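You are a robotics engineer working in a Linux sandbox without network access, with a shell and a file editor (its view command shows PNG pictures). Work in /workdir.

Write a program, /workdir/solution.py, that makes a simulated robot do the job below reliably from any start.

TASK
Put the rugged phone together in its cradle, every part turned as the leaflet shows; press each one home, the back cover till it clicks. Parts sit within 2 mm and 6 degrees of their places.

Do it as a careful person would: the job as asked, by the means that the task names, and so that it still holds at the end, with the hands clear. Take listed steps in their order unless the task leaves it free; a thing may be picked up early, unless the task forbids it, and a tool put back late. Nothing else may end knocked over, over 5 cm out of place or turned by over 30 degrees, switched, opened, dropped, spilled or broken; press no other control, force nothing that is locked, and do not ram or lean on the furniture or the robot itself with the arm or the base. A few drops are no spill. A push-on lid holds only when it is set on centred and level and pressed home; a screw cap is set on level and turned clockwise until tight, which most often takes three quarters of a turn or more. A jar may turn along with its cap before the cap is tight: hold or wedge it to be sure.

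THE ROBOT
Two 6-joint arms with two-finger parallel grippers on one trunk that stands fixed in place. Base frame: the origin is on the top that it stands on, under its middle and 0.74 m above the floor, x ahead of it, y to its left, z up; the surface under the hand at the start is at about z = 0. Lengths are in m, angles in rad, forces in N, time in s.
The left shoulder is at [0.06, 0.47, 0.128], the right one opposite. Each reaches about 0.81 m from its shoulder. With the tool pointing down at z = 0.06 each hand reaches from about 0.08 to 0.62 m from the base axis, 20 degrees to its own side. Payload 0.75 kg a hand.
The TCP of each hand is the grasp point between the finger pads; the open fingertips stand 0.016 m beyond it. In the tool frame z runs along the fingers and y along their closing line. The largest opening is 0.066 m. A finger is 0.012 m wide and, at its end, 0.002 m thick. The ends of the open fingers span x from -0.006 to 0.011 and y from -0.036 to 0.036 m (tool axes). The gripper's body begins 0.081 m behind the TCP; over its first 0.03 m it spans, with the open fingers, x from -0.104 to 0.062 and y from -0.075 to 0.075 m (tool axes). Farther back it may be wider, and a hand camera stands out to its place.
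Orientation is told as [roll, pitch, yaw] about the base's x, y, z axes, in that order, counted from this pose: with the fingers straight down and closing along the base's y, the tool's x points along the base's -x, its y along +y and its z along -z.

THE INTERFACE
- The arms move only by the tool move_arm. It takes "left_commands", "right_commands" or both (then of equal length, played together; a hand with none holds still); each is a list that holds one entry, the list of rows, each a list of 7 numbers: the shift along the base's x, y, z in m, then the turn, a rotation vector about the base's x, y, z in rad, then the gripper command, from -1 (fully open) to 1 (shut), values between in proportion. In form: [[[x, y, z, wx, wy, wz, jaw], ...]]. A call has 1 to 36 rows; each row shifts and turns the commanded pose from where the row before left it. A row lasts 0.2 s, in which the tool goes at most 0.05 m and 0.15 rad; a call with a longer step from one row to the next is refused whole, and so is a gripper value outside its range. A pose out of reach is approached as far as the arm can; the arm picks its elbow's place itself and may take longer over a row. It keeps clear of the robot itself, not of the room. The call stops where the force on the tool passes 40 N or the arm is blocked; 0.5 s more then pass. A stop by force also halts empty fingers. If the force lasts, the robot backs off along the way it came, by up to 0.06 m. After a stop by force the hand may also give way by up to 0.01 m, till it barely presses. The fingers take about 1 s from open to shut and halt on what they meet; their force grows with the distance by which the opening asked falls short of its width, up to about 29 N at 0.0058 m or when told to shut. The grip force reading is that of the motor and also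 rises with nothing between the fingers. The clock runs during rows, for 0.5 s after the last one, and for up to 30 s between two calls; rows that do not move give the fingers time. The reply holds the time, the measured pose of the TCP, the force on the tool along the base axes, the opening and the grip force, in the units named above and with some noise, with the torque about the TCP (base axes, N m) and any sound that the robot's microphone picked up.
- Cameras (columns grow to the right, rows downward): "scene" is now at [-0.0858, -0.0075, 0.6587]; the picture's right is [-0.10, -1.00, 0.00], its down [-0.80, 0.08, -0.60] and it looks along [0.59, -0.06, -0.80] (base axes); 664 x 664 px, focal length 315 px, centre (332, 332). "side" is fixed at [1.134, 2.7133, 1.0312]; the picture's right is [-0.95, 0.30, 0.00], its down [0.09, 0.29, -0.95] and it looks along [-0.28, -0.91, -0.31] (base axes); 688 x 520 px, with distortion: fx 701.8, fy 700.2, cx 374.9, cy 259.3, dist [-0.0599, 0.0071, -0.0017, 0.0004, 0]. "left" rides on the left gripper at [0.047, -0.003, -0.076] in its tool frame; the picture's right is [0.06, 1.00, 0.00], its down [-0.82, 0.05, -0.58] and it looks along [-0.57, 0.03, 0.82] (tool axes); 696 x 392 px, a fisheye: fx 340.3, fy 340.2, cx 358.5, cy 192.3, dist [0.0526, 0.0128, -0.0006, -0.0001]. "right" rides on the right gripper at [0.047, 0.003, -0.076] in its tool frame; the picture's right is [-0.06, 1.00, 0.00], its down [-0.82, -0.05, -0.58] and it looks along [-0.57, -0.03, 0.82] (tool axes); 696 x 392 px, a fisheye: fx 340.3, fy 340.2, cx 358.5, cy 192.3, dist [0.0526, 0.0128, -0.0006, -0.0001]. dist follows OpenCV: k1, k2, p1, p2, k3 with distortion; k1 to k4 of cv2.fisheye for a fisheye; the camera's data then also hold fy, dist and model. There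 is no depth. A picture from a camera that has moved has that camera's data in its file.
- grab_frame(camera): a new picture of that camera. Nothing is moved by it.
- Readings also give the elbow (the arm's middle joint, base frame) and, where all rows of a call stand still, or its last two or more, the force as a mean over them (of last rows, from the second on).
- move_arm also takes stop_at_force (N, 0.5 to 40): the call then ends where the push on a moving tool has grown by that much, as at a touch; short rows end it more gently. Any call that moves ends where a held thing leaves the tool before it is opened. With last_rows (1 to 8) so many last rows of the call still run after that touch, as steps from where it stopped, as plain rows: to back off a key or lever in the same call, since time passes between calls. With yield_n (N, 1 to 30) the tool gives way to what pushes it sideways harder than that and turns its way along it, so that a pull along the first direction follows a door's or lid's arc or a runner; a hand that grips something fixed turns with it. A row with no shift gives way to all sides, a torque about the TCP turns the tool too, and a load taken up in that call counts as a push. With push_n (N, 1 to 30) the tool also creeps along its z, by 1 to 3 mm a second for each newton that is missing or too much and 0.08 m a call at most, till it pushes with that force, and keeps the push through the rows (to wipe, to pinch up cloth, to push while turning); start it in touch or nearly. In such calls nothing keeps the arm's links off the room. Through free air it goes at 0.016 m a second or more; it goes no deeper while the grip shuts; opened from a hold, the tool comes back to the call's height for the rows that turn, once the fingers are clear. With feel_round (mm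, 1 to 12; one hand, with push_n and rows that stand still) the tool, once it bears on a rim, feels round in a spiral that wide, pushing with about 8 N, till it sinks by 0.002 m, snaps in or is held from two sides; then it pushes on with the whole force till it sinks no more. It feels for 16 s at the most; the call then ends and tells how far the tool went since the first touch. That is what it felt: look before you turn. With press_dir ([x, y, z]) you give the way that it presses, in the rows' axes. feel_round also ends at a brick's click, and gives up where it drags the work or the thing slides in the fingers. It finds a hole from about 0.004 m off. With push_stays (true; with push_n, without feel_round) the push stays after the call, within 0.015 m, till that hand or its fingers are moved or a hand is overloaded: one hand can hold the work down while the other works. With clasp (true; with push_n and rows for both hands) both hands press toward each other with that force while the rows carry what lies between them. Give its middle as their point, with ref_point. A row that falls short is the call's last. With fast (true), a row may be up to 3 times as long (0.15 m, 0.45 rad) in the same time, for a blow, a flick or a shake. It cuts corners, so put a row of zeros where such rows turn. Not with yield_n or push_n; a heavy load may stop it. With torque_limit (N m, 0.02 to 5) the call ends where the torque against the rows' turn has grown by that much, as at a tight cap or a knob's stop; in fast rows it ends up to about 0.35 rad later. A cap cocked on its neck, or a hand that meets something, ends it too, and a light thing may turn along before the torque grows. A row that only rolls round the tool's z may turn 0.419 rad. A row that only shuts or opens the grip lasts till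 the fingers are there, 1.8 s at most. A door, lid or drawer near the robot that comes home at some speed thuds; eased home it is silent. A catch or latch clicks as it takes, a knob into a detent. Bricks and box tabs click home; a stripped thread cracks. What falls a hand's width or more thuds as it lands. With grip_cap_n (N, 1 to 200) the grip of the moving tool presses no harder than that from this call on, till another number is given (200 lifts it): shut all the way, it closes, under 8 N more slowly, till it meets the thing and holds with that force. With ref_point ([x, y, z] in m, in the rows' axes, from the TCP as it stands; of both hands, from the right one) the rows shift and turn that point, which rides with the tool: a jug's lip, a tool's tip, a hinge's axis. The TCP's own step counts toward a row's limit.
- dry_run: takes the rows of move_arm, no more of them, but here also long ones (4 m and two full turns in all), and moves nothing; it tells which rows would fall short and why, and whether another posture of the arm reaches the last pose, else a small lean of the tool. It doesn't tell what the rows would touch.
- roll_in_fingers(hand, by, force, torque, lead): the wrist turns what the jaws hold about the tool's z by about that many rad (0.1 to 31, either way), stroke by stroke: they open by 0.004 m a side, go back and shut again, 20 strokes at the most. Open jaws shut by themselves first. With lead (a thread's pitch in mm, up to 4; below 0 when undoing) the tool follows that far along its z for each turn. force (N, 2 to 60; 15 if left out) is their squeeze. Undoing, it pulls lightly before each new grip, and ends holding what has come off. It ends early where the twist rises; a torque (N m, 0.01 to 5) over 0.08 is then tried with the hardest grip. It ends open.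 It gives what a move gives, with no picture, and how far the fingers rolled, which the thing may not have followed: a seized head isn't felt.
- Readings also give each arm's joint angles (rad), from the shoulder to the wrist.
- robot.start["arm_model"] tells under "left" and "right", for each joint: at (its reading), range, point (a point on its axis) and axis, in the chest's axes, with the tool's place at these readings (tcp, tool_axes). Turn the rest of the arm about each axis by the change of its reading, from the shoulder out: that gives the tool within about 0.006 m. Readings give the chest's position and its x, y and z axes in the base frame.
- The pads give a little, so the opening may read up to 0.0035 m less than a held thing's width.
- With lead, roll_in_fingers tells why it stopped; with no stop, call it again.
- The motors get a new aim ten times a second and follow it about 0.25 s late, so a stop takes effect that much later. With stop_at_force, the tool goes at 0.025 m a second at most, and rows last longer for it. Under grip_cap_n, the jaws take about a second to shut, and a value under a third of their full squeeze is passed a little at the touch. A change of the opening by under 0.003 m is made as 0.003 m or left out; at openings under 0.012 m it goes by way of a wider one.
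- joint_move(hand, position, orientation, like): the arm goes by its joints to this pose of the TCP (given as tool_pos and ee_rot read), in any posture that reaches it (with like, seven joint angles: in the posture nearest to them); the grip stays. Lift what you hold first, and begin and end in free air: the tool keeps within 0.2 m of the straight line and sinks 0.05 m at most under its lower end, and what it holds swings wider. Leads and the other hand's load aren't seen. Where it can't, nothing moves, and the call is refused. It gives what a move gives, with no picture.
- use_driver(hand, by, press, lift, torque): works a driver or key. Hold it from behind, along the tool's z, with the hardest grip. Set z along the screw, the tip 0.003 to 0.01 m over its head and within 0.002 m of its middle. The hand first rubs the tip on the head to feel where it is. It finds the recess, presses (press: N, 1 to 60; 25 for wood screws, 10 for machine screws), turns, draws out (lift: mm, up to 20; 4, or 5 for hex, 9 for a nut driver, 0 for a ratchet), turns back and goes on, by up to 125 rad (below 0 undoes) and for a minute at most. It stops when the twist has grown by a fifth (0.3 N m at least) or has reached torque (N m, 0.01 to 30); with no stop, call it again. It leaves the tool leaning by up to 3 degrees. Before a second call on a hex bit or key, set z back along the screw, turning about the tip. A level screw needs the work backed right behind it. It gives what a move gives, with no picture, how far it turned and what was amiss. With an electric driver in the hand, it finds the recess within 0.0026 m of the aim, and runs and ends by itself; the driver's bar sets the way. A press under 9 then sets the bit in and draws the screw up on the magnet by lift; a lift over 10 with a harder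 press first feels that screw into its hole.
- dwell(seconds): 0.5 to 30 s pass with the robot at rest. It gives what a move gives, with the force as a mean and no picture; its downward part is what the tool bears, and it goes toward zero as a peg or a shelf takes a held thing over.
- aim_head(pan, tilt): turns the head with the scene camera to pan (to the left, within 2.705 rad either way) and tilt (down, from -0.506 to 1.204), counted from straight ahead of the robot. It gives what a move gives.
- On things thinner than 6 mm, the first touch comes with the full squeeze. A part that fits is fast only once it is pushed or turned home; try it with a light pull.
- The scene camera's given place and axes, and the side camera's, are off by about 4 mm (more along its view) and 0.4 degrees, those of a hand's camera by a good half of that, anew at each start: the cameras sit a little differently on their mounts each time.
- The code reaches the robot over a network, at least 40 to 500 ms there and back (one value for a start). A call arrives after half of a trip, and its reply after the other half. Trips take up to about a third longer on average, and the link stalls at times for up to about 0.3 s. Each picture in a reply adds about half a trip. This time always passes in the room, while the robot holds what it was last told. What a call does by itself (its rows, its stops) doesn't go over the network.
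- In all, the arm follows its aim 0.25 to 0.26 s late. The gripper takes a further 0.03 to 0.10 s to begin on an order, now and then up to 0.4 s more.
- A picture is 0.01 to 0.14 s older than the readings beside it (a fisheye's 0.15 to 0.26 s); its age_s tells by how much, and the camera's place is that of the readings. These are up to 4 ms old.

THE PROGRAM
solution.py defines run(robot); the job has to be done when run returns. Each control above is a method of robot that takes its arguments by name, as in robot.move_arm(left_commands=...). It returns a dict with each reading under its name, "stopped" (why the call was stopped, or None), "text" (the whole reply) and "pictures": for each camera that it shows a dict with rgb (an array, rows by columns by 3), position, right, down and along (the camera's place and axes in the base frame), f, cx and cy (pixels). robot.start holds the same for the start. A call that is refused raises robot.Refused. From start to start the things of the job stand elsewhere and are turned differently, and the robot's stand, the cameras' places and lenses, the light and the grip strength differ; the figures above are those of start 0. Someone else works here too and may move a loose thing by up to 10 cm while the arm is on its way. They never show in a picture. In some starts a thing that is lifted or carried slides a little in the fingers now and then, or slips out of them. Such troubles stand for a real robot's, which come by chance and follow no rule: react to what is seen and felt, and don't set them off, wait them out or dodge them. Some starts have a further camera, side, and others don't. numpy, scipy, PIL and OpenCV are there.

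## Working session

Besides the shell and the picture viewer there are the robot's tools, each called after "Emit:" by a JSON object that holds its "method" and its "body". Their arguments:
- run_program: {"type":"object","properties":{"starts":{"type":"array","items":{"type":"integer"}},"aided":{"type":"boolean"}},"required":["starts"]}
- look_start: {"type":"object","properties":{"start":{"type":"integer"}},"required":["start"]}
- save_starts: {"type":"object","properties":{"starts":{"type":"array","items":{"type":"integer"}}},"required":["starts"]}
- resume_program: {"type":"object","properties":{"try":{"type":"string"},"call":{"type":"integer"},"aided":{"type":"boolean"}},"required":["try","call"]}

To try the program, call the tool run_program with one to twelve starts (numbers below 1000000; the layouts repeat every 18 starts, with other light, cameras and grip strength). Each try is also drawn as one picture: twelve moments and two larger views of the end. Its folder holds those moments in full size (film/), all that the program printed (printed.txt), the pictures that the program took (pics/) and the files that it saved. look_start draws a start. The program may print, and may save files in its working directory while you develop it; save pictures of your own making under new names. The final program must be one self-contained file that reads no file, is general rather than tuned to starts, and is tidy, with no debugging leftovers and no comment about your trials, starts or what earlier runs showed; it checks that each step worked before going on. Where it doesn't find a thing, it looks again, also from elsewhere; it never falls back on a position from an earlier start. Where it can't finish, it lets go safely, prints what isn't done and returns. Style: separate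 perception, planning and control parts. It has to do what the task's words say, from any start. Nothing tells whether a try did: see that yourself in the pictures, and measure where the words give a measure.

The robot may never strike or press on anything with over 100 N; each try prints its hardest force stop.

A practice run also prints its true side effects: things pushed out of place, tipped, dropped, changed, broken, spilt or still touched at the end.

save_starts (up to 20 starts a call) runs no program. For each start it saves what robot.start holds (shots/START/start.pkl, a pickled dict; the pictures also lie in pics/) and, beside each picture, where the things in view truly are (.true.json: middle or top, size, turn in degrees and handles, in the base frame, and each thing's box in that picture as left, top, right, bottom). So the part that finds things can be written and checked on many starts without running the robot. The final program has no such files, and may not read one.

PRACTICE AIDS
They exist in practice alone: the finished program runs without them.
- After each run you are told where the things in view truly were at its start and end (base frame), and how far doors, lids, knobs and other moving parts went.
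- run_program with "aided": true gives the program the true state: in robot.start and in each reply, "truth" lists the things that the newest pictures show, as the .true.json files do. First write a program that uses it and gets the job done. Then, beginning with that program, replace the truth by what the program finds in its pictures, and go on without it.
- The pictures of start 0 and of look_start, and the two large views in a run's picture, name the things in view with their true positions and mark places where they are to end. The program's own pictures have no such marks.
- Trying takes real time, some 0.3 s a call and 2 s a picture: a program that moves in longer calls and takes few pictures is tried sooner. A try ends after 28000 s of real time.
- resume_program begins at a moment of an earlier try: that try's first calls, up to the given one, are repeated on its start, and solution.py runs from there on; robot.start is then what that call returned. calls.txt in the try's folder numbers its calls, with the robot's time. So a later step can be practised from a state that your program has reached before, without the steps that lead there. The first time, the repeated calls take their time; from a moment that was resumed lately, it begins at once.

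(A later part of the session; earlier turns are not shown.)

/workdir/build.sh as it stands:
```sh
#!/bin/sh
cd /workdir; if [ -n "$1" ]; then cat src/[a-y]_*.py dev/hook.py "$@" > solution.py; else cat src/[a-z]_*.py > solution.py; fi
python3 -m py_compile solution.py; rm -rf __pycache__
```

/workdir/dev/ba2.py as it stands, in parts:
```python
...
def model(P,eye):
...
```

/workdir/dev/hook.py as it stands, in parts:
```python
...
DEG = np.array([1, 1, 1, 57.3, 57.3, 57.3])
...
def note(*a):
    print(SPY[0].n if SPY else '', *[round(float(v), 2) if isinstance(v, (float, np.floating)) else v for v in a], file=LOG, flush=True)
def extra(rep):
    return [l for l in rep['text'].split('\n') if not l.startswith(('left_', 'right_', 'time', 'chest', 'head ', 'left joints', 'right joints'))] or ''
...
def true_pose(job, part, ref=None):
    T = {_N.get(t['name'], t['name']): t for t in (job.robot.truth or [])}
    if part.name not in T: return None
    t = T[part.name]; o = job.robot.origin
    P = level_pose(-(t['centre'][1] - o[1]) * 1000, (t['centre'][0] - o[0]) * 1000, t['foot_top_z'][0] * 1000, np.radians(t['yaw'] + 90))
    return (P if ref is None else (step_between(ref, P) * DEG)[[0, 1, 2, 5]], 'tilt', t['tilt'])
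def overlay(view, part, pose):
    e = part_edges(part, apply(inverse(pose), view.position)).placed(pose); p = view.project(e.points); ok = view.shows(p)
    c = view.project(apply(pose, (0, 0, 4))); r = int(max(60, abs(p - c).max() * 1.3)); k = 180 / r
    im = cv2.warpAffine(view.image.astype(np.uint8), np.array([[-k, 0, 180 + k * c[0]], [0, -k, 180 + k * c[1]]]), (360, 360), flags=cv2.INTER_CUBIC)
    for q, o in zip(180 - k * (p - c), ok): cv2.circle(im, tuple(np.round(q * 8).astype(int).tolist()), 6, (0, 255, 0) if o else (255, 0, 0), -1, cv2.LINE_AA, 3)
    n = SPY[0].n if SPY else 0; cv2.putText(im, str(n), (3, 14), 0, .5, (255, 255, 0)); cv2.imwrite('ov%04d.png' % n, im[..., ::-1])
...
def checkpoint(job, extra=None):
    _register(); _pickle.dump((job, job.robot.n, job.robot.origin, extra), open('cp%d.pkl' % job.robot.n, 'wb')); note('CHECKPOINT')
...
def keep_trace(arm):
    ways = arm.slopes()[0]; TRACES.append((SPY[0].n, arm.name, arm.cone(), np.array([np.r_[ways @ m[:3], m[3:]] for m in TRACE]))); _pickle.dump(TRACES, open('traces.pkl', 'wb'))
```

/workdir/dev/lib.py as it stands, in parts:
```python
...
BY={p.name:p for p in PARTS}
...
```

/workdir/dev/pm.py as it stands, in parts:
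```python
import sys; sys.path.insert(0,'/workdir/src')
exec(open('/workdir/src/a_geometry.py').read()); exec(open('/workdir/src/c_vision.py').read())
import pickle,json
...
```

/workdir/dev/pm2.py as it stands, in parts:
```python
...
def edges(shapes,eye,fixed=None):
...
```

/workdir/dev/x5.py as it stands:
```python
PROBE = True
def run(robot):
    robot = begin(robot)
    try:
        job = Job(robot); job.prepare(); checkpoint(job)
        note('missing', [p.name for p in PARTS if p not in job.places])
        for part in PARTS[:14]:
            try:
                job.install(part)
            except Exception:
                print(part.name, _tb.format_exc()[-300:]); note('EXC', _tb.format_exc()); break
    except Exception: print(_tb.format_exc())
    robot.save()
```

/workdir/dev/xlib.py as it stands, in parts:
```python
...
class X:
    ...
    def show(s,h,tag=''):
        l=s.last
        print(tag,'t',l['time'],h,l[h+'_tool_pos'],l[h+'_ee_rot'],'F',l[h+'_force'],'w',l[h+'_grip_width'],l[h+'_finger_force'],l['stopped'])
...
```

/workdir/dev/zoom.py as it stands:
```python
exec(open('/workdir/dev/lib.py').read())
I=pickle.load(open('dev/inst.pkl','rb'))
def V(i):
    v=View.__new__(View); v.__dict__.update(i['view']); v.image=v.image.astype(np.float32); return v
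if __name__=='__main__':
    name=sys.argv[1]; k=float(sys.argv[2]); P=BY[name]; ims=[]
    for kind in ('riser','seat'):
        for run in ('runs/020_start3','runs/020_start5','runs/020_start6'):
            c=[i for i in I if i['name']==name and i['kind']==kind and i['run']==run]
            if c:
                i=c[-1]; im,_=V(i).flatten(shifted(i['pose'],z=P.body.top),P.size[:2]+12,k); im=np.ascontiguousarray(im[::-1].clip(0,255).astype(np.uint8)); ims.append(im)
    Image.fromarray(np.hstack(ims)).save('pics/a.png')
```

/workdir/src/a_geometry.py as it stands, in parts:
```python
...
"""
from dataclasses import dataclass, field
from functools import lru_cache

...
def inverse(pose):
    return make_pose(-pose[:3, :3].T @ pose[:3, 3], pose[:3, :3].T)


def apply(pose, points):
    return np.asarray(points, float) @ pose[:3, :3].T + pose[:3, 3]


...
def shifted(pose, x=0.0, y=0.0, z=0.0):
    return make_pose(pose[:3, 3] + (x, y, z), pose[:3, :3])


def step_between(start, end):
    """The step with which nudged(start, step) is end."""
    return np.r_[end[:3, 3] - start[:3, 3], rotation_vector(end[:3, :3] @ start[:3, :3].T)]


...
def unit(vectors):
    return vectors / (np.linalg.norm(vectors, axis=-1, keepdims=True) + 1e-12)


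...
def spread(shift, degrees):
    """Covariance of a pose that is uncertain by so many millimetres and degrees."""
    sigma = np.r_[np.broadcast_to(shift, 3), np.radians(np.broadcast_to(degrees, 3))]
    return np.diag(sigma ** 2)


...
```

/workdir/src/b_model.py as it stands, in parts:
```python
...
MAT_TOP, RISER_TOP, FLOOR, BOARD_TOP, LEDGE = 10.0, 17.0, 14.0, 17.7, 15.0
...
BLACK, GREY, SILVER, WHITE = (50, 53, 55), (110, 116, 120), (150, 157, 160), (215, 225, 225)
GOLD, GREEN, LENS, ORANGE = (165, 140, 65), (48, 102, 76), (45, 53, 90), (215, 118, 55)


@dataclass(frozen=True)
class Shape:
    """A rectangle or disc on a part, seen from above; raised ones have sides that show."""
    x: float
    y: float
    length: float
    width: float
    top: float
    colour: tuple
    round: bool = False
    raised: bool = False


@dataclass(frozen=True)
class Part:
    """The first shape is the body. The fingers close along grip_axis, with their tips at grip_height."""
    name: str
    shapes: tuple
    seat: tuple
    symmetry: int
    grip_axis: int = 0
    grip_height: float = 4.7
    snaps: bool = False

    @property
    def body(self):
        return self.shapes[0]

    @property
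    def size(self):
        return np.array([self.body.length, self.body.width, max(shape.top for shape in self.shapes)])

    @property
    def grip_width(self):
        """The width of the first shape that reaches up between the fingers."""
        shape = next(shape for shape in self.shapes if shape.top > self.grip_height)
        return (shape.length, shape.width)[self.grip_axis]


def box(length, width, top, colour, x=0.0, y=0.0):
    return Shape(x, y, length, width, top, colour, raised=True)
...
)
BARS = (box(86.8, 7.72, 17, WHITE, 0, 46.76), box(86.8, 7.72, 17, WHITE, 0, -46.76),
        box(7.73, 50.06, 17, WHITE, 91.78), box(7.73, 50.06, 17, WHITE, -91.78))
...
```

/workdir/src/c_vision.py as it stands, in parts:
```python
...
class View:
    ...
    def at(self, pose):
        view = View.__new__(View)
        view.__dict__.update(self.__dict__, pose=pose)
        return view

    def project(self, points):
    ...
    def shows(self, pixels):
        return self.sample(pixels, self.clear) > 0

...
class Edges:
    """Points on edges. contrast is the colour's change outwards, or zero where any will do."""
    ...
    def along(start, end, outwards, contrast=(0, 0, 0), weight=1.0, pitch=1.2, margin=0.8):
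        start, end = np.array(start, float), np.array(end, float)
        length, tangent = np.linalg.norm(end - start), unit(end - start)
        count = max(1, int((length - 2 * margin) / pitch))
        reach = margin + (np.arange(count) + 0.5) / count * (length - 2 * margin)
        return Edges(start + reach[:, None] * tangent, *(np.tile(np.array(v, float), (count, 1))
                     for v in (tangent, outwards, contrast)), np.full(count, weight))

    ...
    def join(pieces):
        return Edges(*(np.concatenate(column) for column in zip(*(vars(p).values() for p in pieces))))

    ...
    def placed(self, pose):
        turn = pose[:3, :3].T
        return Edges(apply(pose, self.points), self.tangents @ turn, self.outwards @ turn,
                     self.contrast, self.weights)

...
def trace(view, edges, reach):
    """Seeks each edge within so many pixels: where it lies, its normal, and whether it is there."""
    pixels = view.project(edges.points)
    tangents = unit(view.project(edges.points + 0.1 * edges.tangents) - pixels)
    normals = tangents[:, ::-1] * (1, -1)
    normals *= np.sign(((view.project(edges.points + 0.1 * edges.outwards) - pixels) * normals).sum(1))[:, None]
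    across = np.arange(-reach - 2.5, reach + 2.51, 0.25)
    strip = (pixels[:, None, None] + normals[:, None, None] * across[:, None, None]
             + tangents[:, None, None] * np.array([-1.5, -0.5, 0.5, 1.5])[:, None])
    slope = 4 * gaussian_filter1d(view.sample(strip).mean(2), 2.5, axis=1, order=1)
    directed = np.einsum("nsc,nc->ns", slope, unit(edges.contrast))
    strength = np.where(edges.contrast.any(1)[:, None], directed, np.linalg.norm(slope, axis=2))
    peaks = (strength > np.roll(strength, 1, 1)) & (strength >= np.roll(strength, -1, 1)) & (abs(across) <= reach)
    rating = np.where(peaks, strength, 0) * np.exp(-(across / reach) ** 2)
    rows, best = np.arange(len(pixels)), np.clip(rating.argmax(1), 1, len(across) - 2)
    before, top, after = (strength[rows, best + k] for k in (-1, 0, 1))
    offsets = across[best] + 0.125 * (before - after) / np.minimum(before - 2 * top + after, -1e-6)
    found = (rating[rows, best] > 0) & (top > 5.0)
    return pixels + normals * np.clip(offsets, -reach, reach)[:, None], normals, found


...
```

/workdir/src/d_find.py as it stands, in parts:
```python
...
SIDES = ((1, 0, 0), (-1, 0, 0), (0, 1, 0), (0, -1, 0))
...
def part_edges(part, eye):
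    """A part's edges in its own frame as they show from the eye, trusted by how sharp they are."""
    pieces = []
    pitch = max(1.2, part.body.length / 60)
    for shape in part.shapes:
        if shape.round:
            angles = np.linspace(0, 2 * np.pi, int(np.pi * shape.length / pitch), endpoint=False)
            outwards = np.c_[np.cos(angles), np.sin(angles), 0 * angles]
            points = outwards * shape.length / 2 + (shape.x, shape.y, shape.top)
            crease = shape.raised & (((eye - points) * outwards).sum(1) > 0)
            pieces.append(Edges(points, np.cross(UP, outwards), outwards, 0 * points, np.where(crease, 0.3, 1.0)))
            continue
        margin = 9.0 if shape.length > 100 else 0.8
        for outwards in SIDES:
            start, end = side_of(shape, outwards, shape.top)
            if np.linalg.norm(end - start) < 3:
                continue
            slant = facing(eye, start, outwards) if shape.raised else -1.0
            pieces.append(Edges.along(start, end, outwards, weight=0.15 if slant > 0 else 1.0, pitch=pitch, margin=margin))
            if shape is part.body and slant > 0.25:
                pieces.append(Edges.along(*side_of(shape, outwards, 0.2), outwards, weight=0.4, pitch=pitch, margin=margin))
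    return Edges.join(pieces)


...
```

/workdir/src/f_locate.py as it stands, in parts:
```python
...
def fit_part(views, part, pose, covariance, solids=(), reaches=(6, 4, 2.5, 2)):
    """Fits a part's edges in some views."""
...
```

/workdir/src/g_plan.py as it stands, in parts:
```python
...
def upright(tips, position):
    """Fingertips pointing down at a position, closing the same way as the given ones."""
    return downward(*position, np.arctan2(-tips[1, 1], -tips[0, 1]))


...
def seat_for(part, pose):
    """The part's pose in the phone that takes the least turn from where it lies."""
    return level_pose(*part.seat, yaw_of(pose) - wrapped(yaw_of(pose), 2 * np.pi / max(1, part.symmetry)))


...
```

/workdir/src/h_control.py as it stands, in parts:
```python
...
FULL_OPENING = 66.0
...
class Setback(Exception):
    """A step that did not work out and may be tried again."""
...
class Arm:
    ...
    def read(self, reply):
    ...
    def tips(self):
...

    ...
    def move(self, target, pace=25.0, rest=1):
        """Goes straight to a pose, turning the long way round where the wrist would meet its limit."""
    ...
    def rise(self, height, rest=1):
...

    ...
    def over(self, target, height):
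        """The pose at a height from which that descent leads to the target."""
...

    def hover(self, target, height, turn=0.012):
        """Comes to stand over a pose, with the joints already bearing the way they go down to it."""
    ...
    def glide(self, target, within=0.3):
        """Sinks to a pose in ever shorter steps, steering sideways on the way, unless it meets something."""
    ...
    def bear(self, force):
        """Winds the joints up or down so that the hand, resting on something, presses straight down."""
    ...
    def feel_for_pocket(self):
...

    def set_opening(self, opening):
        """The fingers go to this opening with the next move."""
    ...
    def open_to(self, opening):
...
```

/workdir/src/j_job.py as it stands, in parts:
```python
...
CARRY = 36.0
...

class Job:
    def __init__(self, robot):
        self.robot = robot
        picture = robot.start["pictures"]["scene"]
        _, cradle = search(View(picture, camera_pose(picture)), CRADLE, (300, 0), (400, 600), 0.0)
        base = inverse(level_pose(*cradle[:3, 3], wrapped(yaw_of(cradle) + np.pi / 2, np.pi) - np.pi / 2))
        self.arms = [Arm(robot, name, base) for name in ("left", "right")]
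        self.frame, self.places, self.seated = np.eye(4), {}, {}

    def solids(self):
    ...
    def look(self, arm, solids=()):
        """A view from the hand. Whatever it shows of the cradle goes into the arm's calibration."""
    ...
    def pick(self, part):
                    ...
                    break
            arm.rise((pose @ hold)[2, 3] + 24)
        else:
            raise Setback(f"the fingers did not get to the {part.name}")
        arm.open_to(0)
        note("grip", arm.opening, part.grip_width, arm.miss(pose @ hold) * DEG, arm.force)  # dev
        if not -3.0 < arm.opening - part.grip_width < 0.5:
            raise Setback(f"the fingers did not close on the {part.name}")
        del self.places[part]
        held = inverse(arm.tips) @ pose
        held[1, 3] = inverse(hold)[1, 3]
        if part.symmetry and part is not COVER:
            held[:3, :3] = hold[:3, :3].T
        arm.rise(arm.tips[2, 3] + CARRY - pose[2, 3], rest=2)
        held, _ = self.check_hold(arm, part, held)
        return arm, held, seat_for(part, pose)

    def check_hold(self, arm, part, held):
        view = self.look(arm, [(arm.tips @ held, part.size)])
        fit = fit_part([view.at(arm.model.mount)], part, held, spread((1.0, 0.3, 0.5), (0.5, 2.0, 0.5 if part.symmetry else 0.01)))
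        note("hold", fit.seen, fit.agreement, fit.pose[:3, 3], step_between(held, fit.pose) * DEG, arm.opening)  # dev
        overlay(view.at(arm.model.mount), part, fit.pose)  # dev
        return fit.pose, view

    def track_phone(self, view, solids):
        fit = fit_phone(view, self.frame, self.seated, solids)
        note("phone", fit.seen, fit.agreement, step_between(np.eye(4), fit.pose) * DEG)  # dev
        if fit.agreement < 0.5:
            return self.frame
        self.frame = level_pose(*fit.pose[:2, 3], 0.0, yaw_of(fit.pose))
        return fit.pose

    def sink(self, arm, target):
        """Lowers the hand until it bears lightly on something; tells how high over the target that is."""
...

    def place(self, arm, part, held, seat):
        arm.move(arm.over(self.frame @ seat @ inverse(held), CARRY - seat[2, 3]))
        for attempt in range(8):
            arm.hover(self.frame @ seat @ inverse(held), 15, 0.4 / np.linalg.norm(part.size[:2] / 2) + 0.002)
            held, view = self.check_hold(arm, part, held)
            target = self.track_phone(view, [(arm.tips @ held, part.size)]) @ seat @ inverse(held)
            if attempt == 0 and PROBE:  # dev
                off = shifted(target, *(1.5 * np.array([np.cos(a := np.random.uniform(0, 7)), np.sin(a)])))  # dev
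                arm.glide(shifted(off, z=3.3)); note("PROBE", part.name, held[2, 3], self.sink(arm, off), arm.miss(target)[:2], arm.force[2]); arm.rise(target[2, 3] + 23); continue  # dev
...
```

View /workdir/pics/a.png

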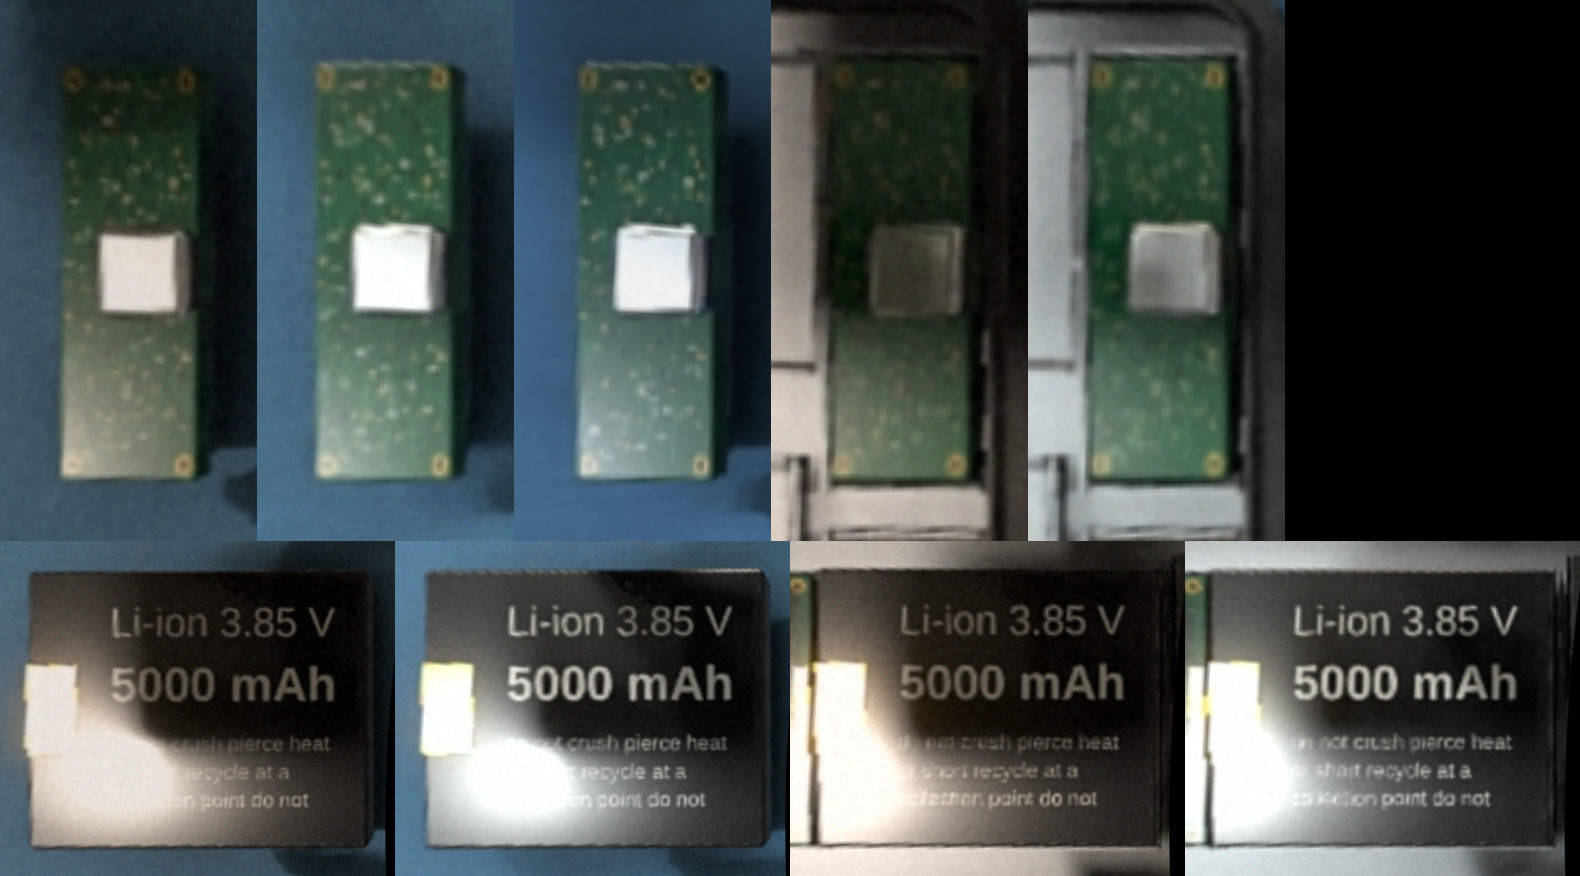

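```bash
cd /workdir; python3 - <<'EOF'
s=open('/workdir/src/b_model.py').read()
a=s.index('@dataclass(frozen=True)\nclass Shape'); b=s.index('BARS = (')
s=s[:a]+'''@dataclass(frozen=True)
class Shape:
    """A rectangle or disc on a part, seen from above; raised ones have sides that show.

    contrast is the colour's change outwards at its edge, or zero where any change will do.
    """
    length: float
    width: float
    top: float
    colour: tuple
    x: float = 0.0
    y: float = 0.0
    contrast: tuple = (0, 0, 0)
    round: bool = False
    raised: bool = False


@dataclass(frozen=True)
class Part:
    """The first shape is the body. The fingers close along grip_axis, with their tips at grip_height."""
    name: str
    shapes: tuple
    seat: tuple
    symmetry: int
    grip_axis: int = 0
    grip_height: float = 4.7
    snaps: bool = False

    @property
    def body(self):
        return self.shapes[0]

    @property
    def size(self):
        return np.array([self.body.length, self.body.width, max(shape.top for shape in self.shapes)])

    @property
    def grip_width(self):
        """The width of the first shape that reaches up between the fingers."""
        shape = next(shape for shape in self.shapes if shape.top > self.grip_height)
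        return (shape.length, shape.width)[self.grip_axis]


patch, box = Shape, partial(Shape, raised=True)


def disc(diameter, *args, **options):
    return Shape(diameter, diameter, *args, round=True, **options)


def socket(length, width, y):
    """A silver fence on the main board."""
    return (patch(length + 2.9, width + 2.9, 5.1, SILVER, -1.5, y, DULLER),
            patch(length + 0.8, width + 0.8, 5.1, GREEN, -1.5, y, BRIGHTER))


def rings(diameter, top, x, y):
    return (disc(diameter, top, GOLD, i * x, j * y, DULLER) for i in (1, -1) for j in (1, -1))


MAIN_BOARD = Part("main board", (
    box(29, 56, 3.7, GREEN, contrast=LESS_GREEN), patch(3.4, 18.2, 4.0, GOLD, 12.7, 0, DULLER),
    *rings(3.4, 3.9, 11.6, 25.7), *socket(20, 17, 17), *socket(19, 13, -2), *socket(16, 12, -19)),
    (-45, 0, FLOOR), 1, 0, 1.6)
COVER = Part("back cover", (
    box(171.5, 81.5, 10, ORANGE), disc(34, 19, BLACK, raised=True), patch(21, 40, 11, BLACK, -71.6, 16.1)),
    (0, 0, 16.0), 1, 0, 12.5, True)
PARTS = (
    MAIN_BOARD,
    Part("storage module", (box(16, 12, 4.6, (48, 97, 186)), patch(9.6, 7.2, 4.8, BLACK)),
         (-46.5, -19, BOARD_TOP), 2, 0, 2.2, True),
    Part("card reader", (box(19, 13, 4.7, (200, 178, 88)),), (-46.5, -2, BOARD_TOP), 2, 0, 2.2, True),
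    Part("shield can", (box(20, 17, 5.0, WHITE),), (-46.5, 17, BOARD_TOP), 2, 0, 2.2, True),
    Part("wide camera", (box(13.9, 13.9, 8, (130, 80, 52)), disc(10.4, 9.2, BLACK, raised=True), disc(6.4, 9.6, LENS)),
         (-72, 6, FLOOR), 4, snaps=True),
    Part("main camera", (box(17, 17, 8, SILVER), disc(13.5, 9.2, BLACK, raised=True), disc(8.3, 9.7, LENS)),
         (-72, 25, FLOOR), 4, snaps=True),
    Part("earpiece", (box(12, 15, 7.4, (185, 62, 62)), patch(7.8, 10.7, 7.7, (180, 135, 138))), (-72, -26, FLOOR), 2),
    Part("front camera", (box(11, 11, 7.7, WHITE), patch(6, 6, 7.9, GOLD)), (-72, -10, FLOOR), 4, snaps=True),
    Part("earphone socket", (box(14, 12, 7.4, (220, 200, 85)), *(patch(1.5, 12, 7.6, (190, 192, 170), x) for x in (-4, 0, 4))),
         (73.5, -24, FLOOR), 2),
    Part("charging board", (box(13.6, 42, 4.0, GREEN, contrast=LESS_GREEN), box(8.6, 8.6, 6.8, SILVER, 2.5, 0, DULLER),
                            *rings(2.2, 4.0, 5.6, 19.4)), (73.5, 10, FLOOR), 1, 1, 1.8, True),
    Part("coin motor", (disc(13, 7.9, SILVER, raised=True), disc(8.6, 7.9, (120, 88, 172))), (54.5, -17, FLOOR), 0, 1),
    Part("loudspeaker", (box(17.9, 29.9, 8.2, BLACK), patch(11.6, 19.6, 8.6, GREY)), (54.5, 16, FLOOR), 2, 1),
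    Part("battery", (box(67, 55, 8.2, BLACK), patch(10.4, 18, 8.6, GOLD, -29.1)), (8, 0, FLOOR), 1, 1, 3.5),
    COVER,
)
'''+s[b:]
s=s.replace("GOLD, GREEN, LENS, ORANGE = (165, 140, 65), (48, 102, 76), (45, 53, 90), (215, 118, 55)\n","GOLD, GREEN, LENS, ORANGE = (165, 140, 65), (48, 102, 76), (45, 53, 90), (215, 118, 55)\nLESS_GREEN, BRIGHTER, DULLER = (1, -1.3, 0.5), (1, 0.3, 0.3), (-1, -0.3, -0.3)\n")
s=s.replace("box(86.8, 7.72, 17, WHITE, 0, 46.76)","box(86.8, 7.72, 17, WHITE, 0, 46.76)")
open('/workdir/src/b_model.py','w').write(s)
s=open('/workdir/src/a_geometry.py').read()
s=s.replace("from functools import lru_cache","from functools import lru_cache, partial").replace("from dataclasses import dataclass, field","from dataclasses import dataclass")
open('/workdir/src/a_geometry.py','w').write(s)
s=open('/workdir/src/d_find.py').read()
s=s.replace("outwards, 0 * points, np.where(crease, 0.3, 1.0)))","outwards, 0 * points + shape.contrast,\n                                np.where(crease, 0.3, 1.0)))")
s=s.replace("pieces.append(Edges.along(start, end, outwards, weight=0.15 if slant > 0 else 1.0, pitch=pitch, margin=margin))",
"""if slant > 0:
                pieces.append(Edges.along(start, end, outwards, (0, 0, 0), 0.15, pitch, margin))
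            else:
                pieces.append(Edges.along(start, end, outwards, shape.contrast, 1.0, pitch, margin))""")
s=s.replace("outwards, weight=0.4, pitch=pitch, margin=margin))","outwards, shape.contrast, 0.4, pitch, margin))")
open('/workdir/src/d_find.py','w').write(s)
EOF
cat > dev/refine.py <<'EOF'
exec(open('/workdir/dev/zoom.py').read().split("if __name__")[0])
from dataclasses import replace
def residuals(part,kinds=('riser','seat')):
    """mean outward residual in mm for each side of each shape"""
    R={}
    for i in I:
        if i['name']!=part.name or i['kind'] not in kinds: continue
        v=V(i); f=fit_part([v],part,i['pose'],spread((1,1,.1),(.1,.1,2)))
        free=fit_part([v],part,i['pose'],spread((1,1,1),(3,3,3)))
        R.setdefault('fit '+i['kind'],[]).append(np.r_[f.agreement,step_between(i['pose'],f.pose)[:2],free.agreement,step_between(f.pose,free.pose)[2:5]*[1,57.3,57.3]])
        eye=apply(inverse(f.pose),v.position)
        for k,sh in enumerate(part.shapes):
            one=replace(part,shapes=(part.body,sh)) if k else replace(part,shapes=(sh,)); e=part_edges(one,eye)
            if k: e=e[np.arange(len(e.points))>=len(part_edges(replace(part,shapes=(part.body,)),eye).points)]
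            w=e.placed(f.pose); ok=v.shows(v.project(w.points)); e,w=e[ok],w[ok]
            if not len(e.points): continue
            t,nrm,found=trace(v,w,2.5); p=v.project(w.points); scale=((v.project(w.points+0.1*w.outwards)-p)*nrm).sum(1)/0.1
            r=((t-p)*nrm).sum(1)/scale
            for o,rr,ok,pt in zip(e.outwards,r,found,e.points):
                if ok:
                    side='+x -x +y -y'.split()[int(np.argmax(np.array(SIDES)@o))]
                    R.setdefault((k,side,'foot' if pt[2]<1 else 'crease' if sh.raised and (eye-pt)@o>0 else 'far' if (eye-pt)@o<0 else 'near',i['kind']),[]).append(rr)
    for k in sorted(k for k in R if isinstance(k,str)): a=np.array(R[k]); print(part.name,k,len(a),a.mean(0),'sd',a.std(0))
    return {k:v for k,v in R.items() if not isinstance(k,str)}
if __name__=='__main__':
    for name in sys.argv[2:] or BY:
        R=residuals(BY[name])
        if sys.argv[1]=='v':
            for k in sorted({k[0] for k in R}): print('  shape',k,' '.join('%s%s/%s %.2f'%(q[1],q[2][:2],q[3][0],np.median(v)) for q,v in sorted(R.items()) if q[0]==k and len(v)>5))
EOF
python3 dev/refine.py v "main board" "charging board" battery "main camera" loudspeaker "storage module" "back cover"
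```

```text
main board fit riser 10 [ 0.67 -0.08 -0.16  0.68 -0.31  0.61 -0.68] sd [0.07 0.07 0.13 0.07 0.39 0.32 0.39]
main board fit seat 3 [ 0.73 -0.15  0.03  0.75  0.2  -0.62  0.13] sd [0.05 0.15 0.17 0.05 0.24 0.15 0.53]
  shape 0 +xfa/r -0.08 +xfa/s 0.05 -xfa/r -0.28 -xfa/s 0.36 -ycr/r 0.43 -ycr/s 0.25
  shape 1 +xfa/r 0.03 +xfa/s -0.10 +yfa/r 0.30 -xne/r -0.04 -xne/s -0.06 -yne/r -0.14
  shape 2 +xfa/r -0.01 +xfa/s 0.02 -xne/r -0.20 -yne/r 0.01 -yne/s -0.13
  shape 3 +xfa/r -0.02 +xfa/s 0.04 +yfa/r -0.08 +yfa/s -0.08 -xne/r -0.04 -xne/s -0.20 -yne/r -0.09 -yne/s -0.08
  shape 4 +xne/r 0.02 +yfa/r 0.46 -xfa/r -0.11 -xne/r 0.17 -yne/r -0.04 -yne/s -0.06
  shape 5 +xfa/r 0.21 +xne/r -0.43 +yfa/r -0.11 +yfa/s -0.13 -xfa/r -0.05 -xne/r -0.07 -yne/r -0.07 -yne/s -0.09
  shape 6 +xfa/r -0.02 +xfa/s 0.07 +yfa/r 0.36 +yfa/s -0.04 -xfa/r 0.02 -xfa/s -0.03 -yne/r -0.10 -yne/s -0.12
  shape 7 +xfa/r -0.23 +xfa/s -0.20 +yfa/r -0.19 +yfa/s -0.35 -xfa/r -0.09 -xfa/s -0.21 -yne/r -0.21 -yne/s -0.24
  shape 8 +xfa/r 0.06 +xfa/s 0.06 +yfa/r 0.01 +yfa/s 0.01 -xfa/r 0.00 -xfa/s -0.05 -yne/r -0.07 -yne/s -0.09
  shape 9 +xfa/r -0.15 +xfa/s -0.05 +yfa/r -0.36 +yfa/s -0.30 -xfa/r -0.05 -xfa/s -0.17 -yne/r -0.03 -yne/s -0.09
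  shape 10 +xfa/r -0.04 +xfa/s -0.05 +yfa/r -0.10 +yfa/s -0.04 -xfa/r -0.00 -xfa/s -0.04 -yne/r -0.05 -yne/s -0.07
  shape 11 +xfa/r -0.24 +xfa/s -0.16 +yfa/r -0.34 +yfa/s -0.31 -xfa/r 0.13 -xfa/s 0.09 -xne/r 0.08 -yne/r 0.12 -yne/s 0.13
charging board fit riser 9 [ 0.32  0.03  0.01  0.34 -0.36 -1.15  0.9 ] sd [0.08 0.2  0.16 0.08 0.24 0.71 0.42]
charging board fit seat 2 [ 0.51 -0.05  0.05  0.61  1.37 -1.53  2.  ] sd [0.13 0.01 0.22 0.11 0.05 0.69 0.37]
  shape 0 +xcr/r -0.17 +xcr/s 0.21 +xfo/r -0.71 +yfa/r -0.35 +yfa/s 0.17 -xfa/r -0.17 -xfa/s 0.16 -yfa/s 0.64
  shape 1 +xcr/r 0.26 +xcr/s 0.41 +yfa/r 0.03 +yfa/s 0.08 -xfa/r -0.21 -xfa/s -0.13 -yfa/r -0.41 -yfa/s -0.10
  shape 2 +xne/r -0.14 +yfa/r -0.25 -xfa/r -0.12 -yne/r 0.17
  shape 3 +xne/r -0.11 +yne/r 0.03 -xfa/r -0.08 -yfa/r -0.00
  shape 4 +xne/r -0.30 +yfa/r -0.08 -xfa/r 0.01 -yne/r 0.09
  shape 5 +xne/r -0.18 +yne/r -0.10 -xfa/r 0.03 -yfa/r 0.07
battery fit riser 4 [ 0.73  0.05  0.02  0.77 -0.17  1.23 -0.09] sd [0.06 0.12 0.08 0.06 0.43 0.34 0.54]
battery fit seat 2 [ 0.75 -0.3   0.03  0.84  0.67  0.37  1.47] sd [0.05 0.13 0.15 0.   0.31 0.06 0.42]
  shape 0 +xcr/r 0.22 +xcr/s 0.19 +yfa/r -0.03 +yfa/s 0.08 -xfa/r 0.27 -xfa/s 0.15 -yfa/r -0.05 -yfa/s 0.13
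  shape 1 +xne/r 0.01 +xne/s -0.02 +yfa/r -0.21 +yfa/s 0.04 -xfa/r -0.08 -xfa/s -0.38 -yfa/r 0.07
main camera fit riser 6 [ 0.92  0.02  0.06  0.93 -0.2   0.51  0.52] sd [0.09 0.08 0.1  0.09 0.23 0.38 0.61]
main camera fit seat 3 [ 0.81 -0.21  0.33  0.85  0.53  1.63  0.74] sd [0.1  0.26 0.18 0.08 0.53 0.59 0.42]
  shape 0 +xfa/r -0.14 +xfa/s 0.03 +yfa/r 0.13 +yfa/s 0.21 -xfa/r -0.04 -xfa/s 0.12 -ycr/r -0.10 -ycr/s 0.18 -yfo/r 0.07 -yfo/s -0.05
  shape 1 +xcr/r 0.06 +xcr/s 0.13 +xfa/r 0.03 +xfa/s 0.04 +yfa/r 0.01 +yfa/s 0.00 -xcr/r -0.01 -xcr/s 0.04 -xfa/r -0.06 -xfa/s -0.08 -ycr/r 0.15 -ycr/s 0.16
  shape 2 +xfa/r 0.01 +xfa/s 0.04 +xne/r -0.04 +yfa/r -0.09 +yfa/s -0.30 -xfa/r -0.07 -xfa/s -0.24 -xne/r -0.02 -xne/s -0.18 -yne/r -0.03 -yne/s 0.12
loudspeaker fit riser 6 [ 0.89 -0.05 -0.02  0.91 -0.4  -0.06 -0.65] sd [0.04 0.07 0.07 0.04 0.32 0.15 0.54]
loudspeaker fit seat 2 [ 0.81  0.58 -0.03  0.83  0.32 -0.52 -0.4 ] sd [0.01 0.02 0.02 0.01 0.13 0.14 0.17]
  shape 0 +xcr/r -0.20 +xcr/s -0.32 +xfo/r -0.07 +xfo/s 0.09 +yfa/r -0.10 +yfa/s -0.02 -xfa/r -0.05 -xfa/s 0.02 -yfa/r -0.08 -yfa/s 0.29
  shape 1 +xne/r -0.02 +xne/s -0.01 +yfa/r 0.06 +yfa/s 0.07 -xfa/r 0.01 -xfa/s -0.03 -yfa/r 0.02 -yfa/s -0.17
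storage module fit riser 6 [ 0.92  0.03 -0.03  0.93 -0.25  0.53 -0.21] sd [0.06 0.09 0.06 0.06 0.17 0.39 0.93]
storage module fit seat 3 [0.95 0.05 0.21 0.96 0.44 0.65 0.31] sd [0.04 0.14 0.44 0.03 0.28 0.11 0.24]
  shape 0 +xfa/r -0.04 +xfa/s -0.05 +ycr/r 0.12 +ycr/s 0.08 +yfa/r -0.05 +yfa/s 0.16 +yfo/r -0.03 +yfo/s 0.15 -xfa/r -0.14 -xfa/s 0.05 -ycr/r -0.34 -ycr/s 0.00 -yfa/r -0.02 -yfa/s 0.06 -yfo/r 0.12 -yfo/s 0.17
  shape 1 +xfa/r -0.02 +xfa/s 0.10 +yfa/r 0.21 +yfa/s 0.03 +yne/r -0.12 +yne/s -0.11 -xfa/r 0.19 -xfa/s -0.04 -yfa/r -0.05 -yfa/s -0.12 -yne/r -0.00 -yne/s 0.10
back cover fit riser 4 [ 0.91 -0.1  -0.03  0.96 -0.07 -0.16 -0.09] sd [0.05 0.09 0.22 0.03 0.2  0.19 0.13]
back cover fit seat 2 [ 0.91  0.23 -0.13  0.91 -0.41  0.18  0.03] sd [0.04 0.2  0.09 0.04 0.1  0.05 0.09]
  shape 0 +xfa/r -0.00 +xfa/s -0.23 +ycr/r 0.14 +ycr/s -0.32 -xfa/r -0.16 -xfa/s -0.37 -yfa/r -0.04 -yfa/s -0.09
  shape 1 +xcr/r 0.08 +xfa/r -0.01 +xfa/s -0.15 +ycr/r -0.12 +ycr/s -0.15 -xcr/r -0.06 -xfa/r -0.12 -xfa/s -0.10 -yfa/r 0.03 -yfa/s -0.02
  shape 2 +xne/r -0.09 +xne/s 0.12 +yne/r 0.02 +yne/s -0.06 -xfa/r 0.23 -xfa/s 0.22 -yfa/r 0.09 -yfa/s 0.27
```

```bash
cd /workdir; python3 - <<'EOF'
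s=open('/workdir/src/c_vision.py').read()
s=s.replace('''    directed = np.einsum("nsc,nc->ns", slope, unit(edges.contrast))
    strength = np.where(edges.contrast.any(1)[:, None], directed, np.linalg.norm(slope, axis=2))
''','''    steepness, directed = np.linalg.norm(slope, axis=2), np.einsum("nsc,nc->ns", slope, unit(edges.contrast))
    strength = np.where(edges.contrast.any(1)[:, None], np.sqrt(steepness * np.maximum(directed, 0)), steepness)
''').replace("(top > 5.0)","(top > 4.0)")
open('/workdir/src/c_vision.py','w').write(s)
s=open('/workdir/src/b_model.py').read()
s=s.replace("(1, -1.3, 0.5)","(0.8, -1.3, 0.7)").replace("length + 0.8, width + 0.8, 5.1","length + 0.55, width + 0.45, 5.1").replace("rings(2.2, 4.0","rings(2.1, 4.0")
s=s.replace("*rings(3.4, 3.9, 11.6, 25.7)","*rings(3.3, 3.9, 11.6, 25.7)").replace("box(67, 55, 8.2","box(67.4, 55.1, 8.3")
open('/workdir/src/b_model.py','w').write(s)
EOF
python3 dev/refine.py v "main board" "charging board" battery | grep -v "shape [2-9]\|shape 1[01]"
```

```text
main board fit riser 10 [ 0.78 -0.06 -0.16  0.8  -0.31  0.67 -0.45] sd [0.05 0.06 0.13 0.04 0.3  0.23 0.24]
main board fit seat 3 [ 0.77 -0.14  0.02  0.78  0.4  -0.61  0.07] sd [0.01 0.15 0.18 0.04 0.38 0.28 0.38]
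  shape 0 +xfa/r -0.05 +xfa/s 0.22 +yfa/r -0.48 +yfa/s 0.03 -xfa/r -0.22 -xfa/s 0.49 -ycr/r 0.43 -ycr/s 0.25
  shape 1 +xfa/r 0.01 +xfa/s -0.10 +yfa/r 0.30 -xne/r -0.02 -xne/s -0.04 -yne/r -0.14
charging board fit riser 9 [ 0.68 -0.01 -0.13  0.74 -0.49 -2.11  1.18] sd [0.12 0.2  0.15 0.13 0.3  1.1  0.49]
charging board fit seat 2 [ 0.66 -0.1   0.07  0.73  1.82 -0.36  2.4 ] sd [0.07 0.05 0.18 0.01 0.14 0.12 0.11]
  shape 0 +xcr/r -0.14 +xcr/s 0.22 +xfo/r -0.27 +xfo/s 0.49 +yfa/r -0.33 +yfa/s 0.28 -xfa/r -0.01 -xfa/s 0.20 -yfa/r 0.04 -yfa/s 0.72
  shape 1 +xcr/r 0.26 +xcr/s 0.44 +yfa/r 0.14 +yfa/s 0.07 -xfa/r -0.22 -xfa/s -0.18 -yfa/r -0.53 -yfa/s -0.12
battery fit riser 4 [ 0.7   0.08 -0.04  0.77 -0.43  1.32 -0.04] sd [0.03 0.12 0.14 0.06 0.41 0.32 0.56]
battery fit seat 2 [ 0.85 -0.14 -0.05  0.86  0.35  0.39  1.14] sd [0.01 0.18 0.05 0.01 0.26 0.1  0.39]
  shape 0 +xcr/r 0.16 +xcr/s 0.63 +yfa/r -0.05 +yfa/s 0.13 -xfa/r 0.11 -xfa/s 0.04 -yfa/r -0.11 -yfa/s 0.09
  shape 1 +xne/r -0.04 +xne/s -0.18 +yfa/r -0.26 +yfa/s 0.18 -xfa/r -0.05 -xfa/s -0.22 -yfa/r 0.11
```

```bash
cd /workdir; python3 - <<'EOF'
s=open('/workdir/src/j_job.py').read()
a=s.index('        del self.places[part]'); b=s.index('    def track_phone(')
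s=s[:a]+'''        del self.places[part]
        held = inverse(arm.tips) @ pose
        held[1, 3] = inverse(hold)[1, 3]
        if part is not COVER:
            held[:3, :3] = hold[:3, :3].T
        self.grip = Grip(arm, part, held, seat_for(part, pose))
        arm.rise(arm.tips[2, 3] + CARRY - pose[2, 3], rest=2)
        self.check_hold()

    def check_hold(self):
        """A view past the held part, and that part's pose in the fingers."""
        arm, part, held = self.grip.arm, self.grip.part, self.grip.held
        view = self.look(arm, [(arm.tips @ held, part.size)])
        fit = fit_part([view.at(arm.model.mount)], part, held, spread((1.0, 0.3, 0.05), (0.3, 1.5, 0.5 if part.symmetry else 0.01)))
        note("hold", fit.seen, fit.agreement, fit.pose[:3, 3], step_between(held, fit.pose) * DEG, arm.opening)  # dev
        overlay(view.at(arm.model.mount), part, fit.pose)  # dev
        return view, fit.pose

'''+s[b:]
a=s.index('    def place(');
s=s[:a]+'''    def push(self, arm, part):
        """Presses ever harder, until the part snaps in or has had all the force it needs."""
        snaps = arm.snaps
        for force in (6, 12, 17, 22, 26) + (29, 32, 34) * (part is COVER):
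            arm.bear(force)
            note("lean", force, arm.tips[:3, 3], arm.force, extra(arm.reply))  # dev
            if arm.snaps > snaps or force > 20 and not part.snaps:
                break
        arm.bear(5.0)

    def insert(self):
        """Brings the held part into its pocket; tells whether it has snapped in."""
        arm, part, seat, held = self.grip.arm, self.grip.part, self.grip.seat, self.grip.held
        arm.move(arm.over(self.frame @ seat @ inverse(held), CARRY - seat[2, 3]))
        snaps, touches = arm.snaps, 0
        for attempt in range(10):
            arm.hover(self.frame @ seat @ inverse(held), 15, 0.4 / np.linalg.norm(part.size[:2] / 2) + 0.002)
            view, held = self.check_hold()
            target = self.track_phone(view, [(arm.tips @ held, part.size)]) @ seat @ inverse(held)
            arm.glide(shifted(target, z=3.3)); keep_trace(arm)
            miss = step_between(arm.tips @ held, target @ held)
            note("glide", miss * DEG, arm.force)  # dev
            if np.linalg.norm(miss[:2]) < 0.6 + 0.1 * attempt and miss[2] > -4.0:
                height = self.sink(arm, target)
                note("DEPTH", part.name, held[2, 3], height, arm.miss(target)[:2], arm.force[2])  # dev
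                if arm.snaps == snaps and (height > 1.8 or touches):
                    arm.feel_for_pocket()
                    note("felt", arm.miss(target) * DEG, arm.force)  # dev
                    arm.bear(3.0)
                    height = -arm.miss(target)[2]
                    note("FELT", part.name, held[2, 3], height, arm.miss(target)[:2], arm.force)  # dev
                if part.snaps and arm.snaps == snaps:
                    self.push(arm, part)
                    note("HELDPRESS", part.name, arm.snaps - snaps, arm.miss(target) * DEG, arm.force)  # dev
                touches += 1
                if arm.snaps > snaps or height < 1.5 + 0.3 * touches and (touches > 1 or not part.snaps):
                    return arm.snaps > snaps
                arm.bear(2.0)
            arm.rise(target[2, 3] + 23)
        raise Setback(f"the {part.name} did not go into its pocket")

    def release(self):
        arm, part = self.grip.arm, self.grip.part
        arm.bear(2.0)
        before = arm.tips  # dev
        arm.open_to(part.grip_width + (20 if part is COVER else 5.5))
        note("released", arm.opening, arm.miss(before) * DEG, arm.force, extra(arm.reply))  # dev
        self.grip = None
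        arm.rise(arm.tips[2, 3] + 16)
        note("risen", arm.miss(before) * DEG)  # dev

    def inspect(self, arm, part, seat):
        arm.set_opening(FULL_OPENING)
        arm.move(upright(arm.tips, apply(self.frame @ seat, (0, 0, part.size[2] + 20))), pace=8, rest=4)
        view = self.look(arm, [(self.frame @ seat, part.size)])
        pose = self.track_phone(view, [(self.frame @ seat, part.size)]) @ seat
        others = [(self.frame @ pose, other.size) for other, pose in self.seated.items() if other is not MAIN_BOARD]
        fit = fit_part([view], part, pose, spread((1.0, 1.0, 1.0), (3, 3, 3)), others)
        note("SEATED", part.name, fit.seen, fit.agreement, step_between(pose, fit.pose) * DEG, true_pose(self, part, seat))  # dev
        overlay(view, part, fit.pose)  # dev

    def press(self, arm, part, seat):
        spot = upright(arm.tips, apply(self.frame @ seat, (0, 0, part.size[2])))
        arm.set_opening(0)
        for attempt in range(5):
            arm.hover(spot, 12, 0.03)
            miss = arm.glide(shifted(spot, z=2.5), 0.5); keep_trace(arm)
            note("glide", miss * DEG, arm.opening)  # dev
            if np.linalg.norm(miss[:2]) < 1.5:
                break
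            arm.rise(spot[2, 3] + 20)
        snaps = arm.snaps
        self.push(arm, part)
        note("PRESSED", part.name, arm.snaps - snaps, arm.miss(spot) * DEG, arm.force)  # dev
        arm.bear(2.0)
        arm.rise(spot[2, 3] + 12)

    def install(self, part):
        self.pick(part)
        checkpoint(self)  # dev
        arm, seat = self.grip.arm, self.grip.seat
        snapped = self.insert()
        self.release()
        self.inspect(arm, part, seat)
        if not snapped:
            self.press(arm, part, seat)
            self.inspect(arm, part, seat)
        self.seated[part] = seat
        checkpoint(self)  # dev


'''
s=s.replace('''class Job:''','''@dataclass
class Grip:
    """A part in a hand: its pose from the fingertips, and the pose in the phone that it is to get."""
    arm: Arm
    part: Part
    held: np.ndarray
    seat: np.ndarray


class Job:''').replace("np.eye(4), {}, {}","np.eye(4), {}, {}\n        self.grip = None")
open('/workdir/src/j_job.py','w').write(s)
EOF
sed -i '/^PROBE/d' dev/x5.py; ./build.sh dev/x5.py
```

```text
(no output)
```

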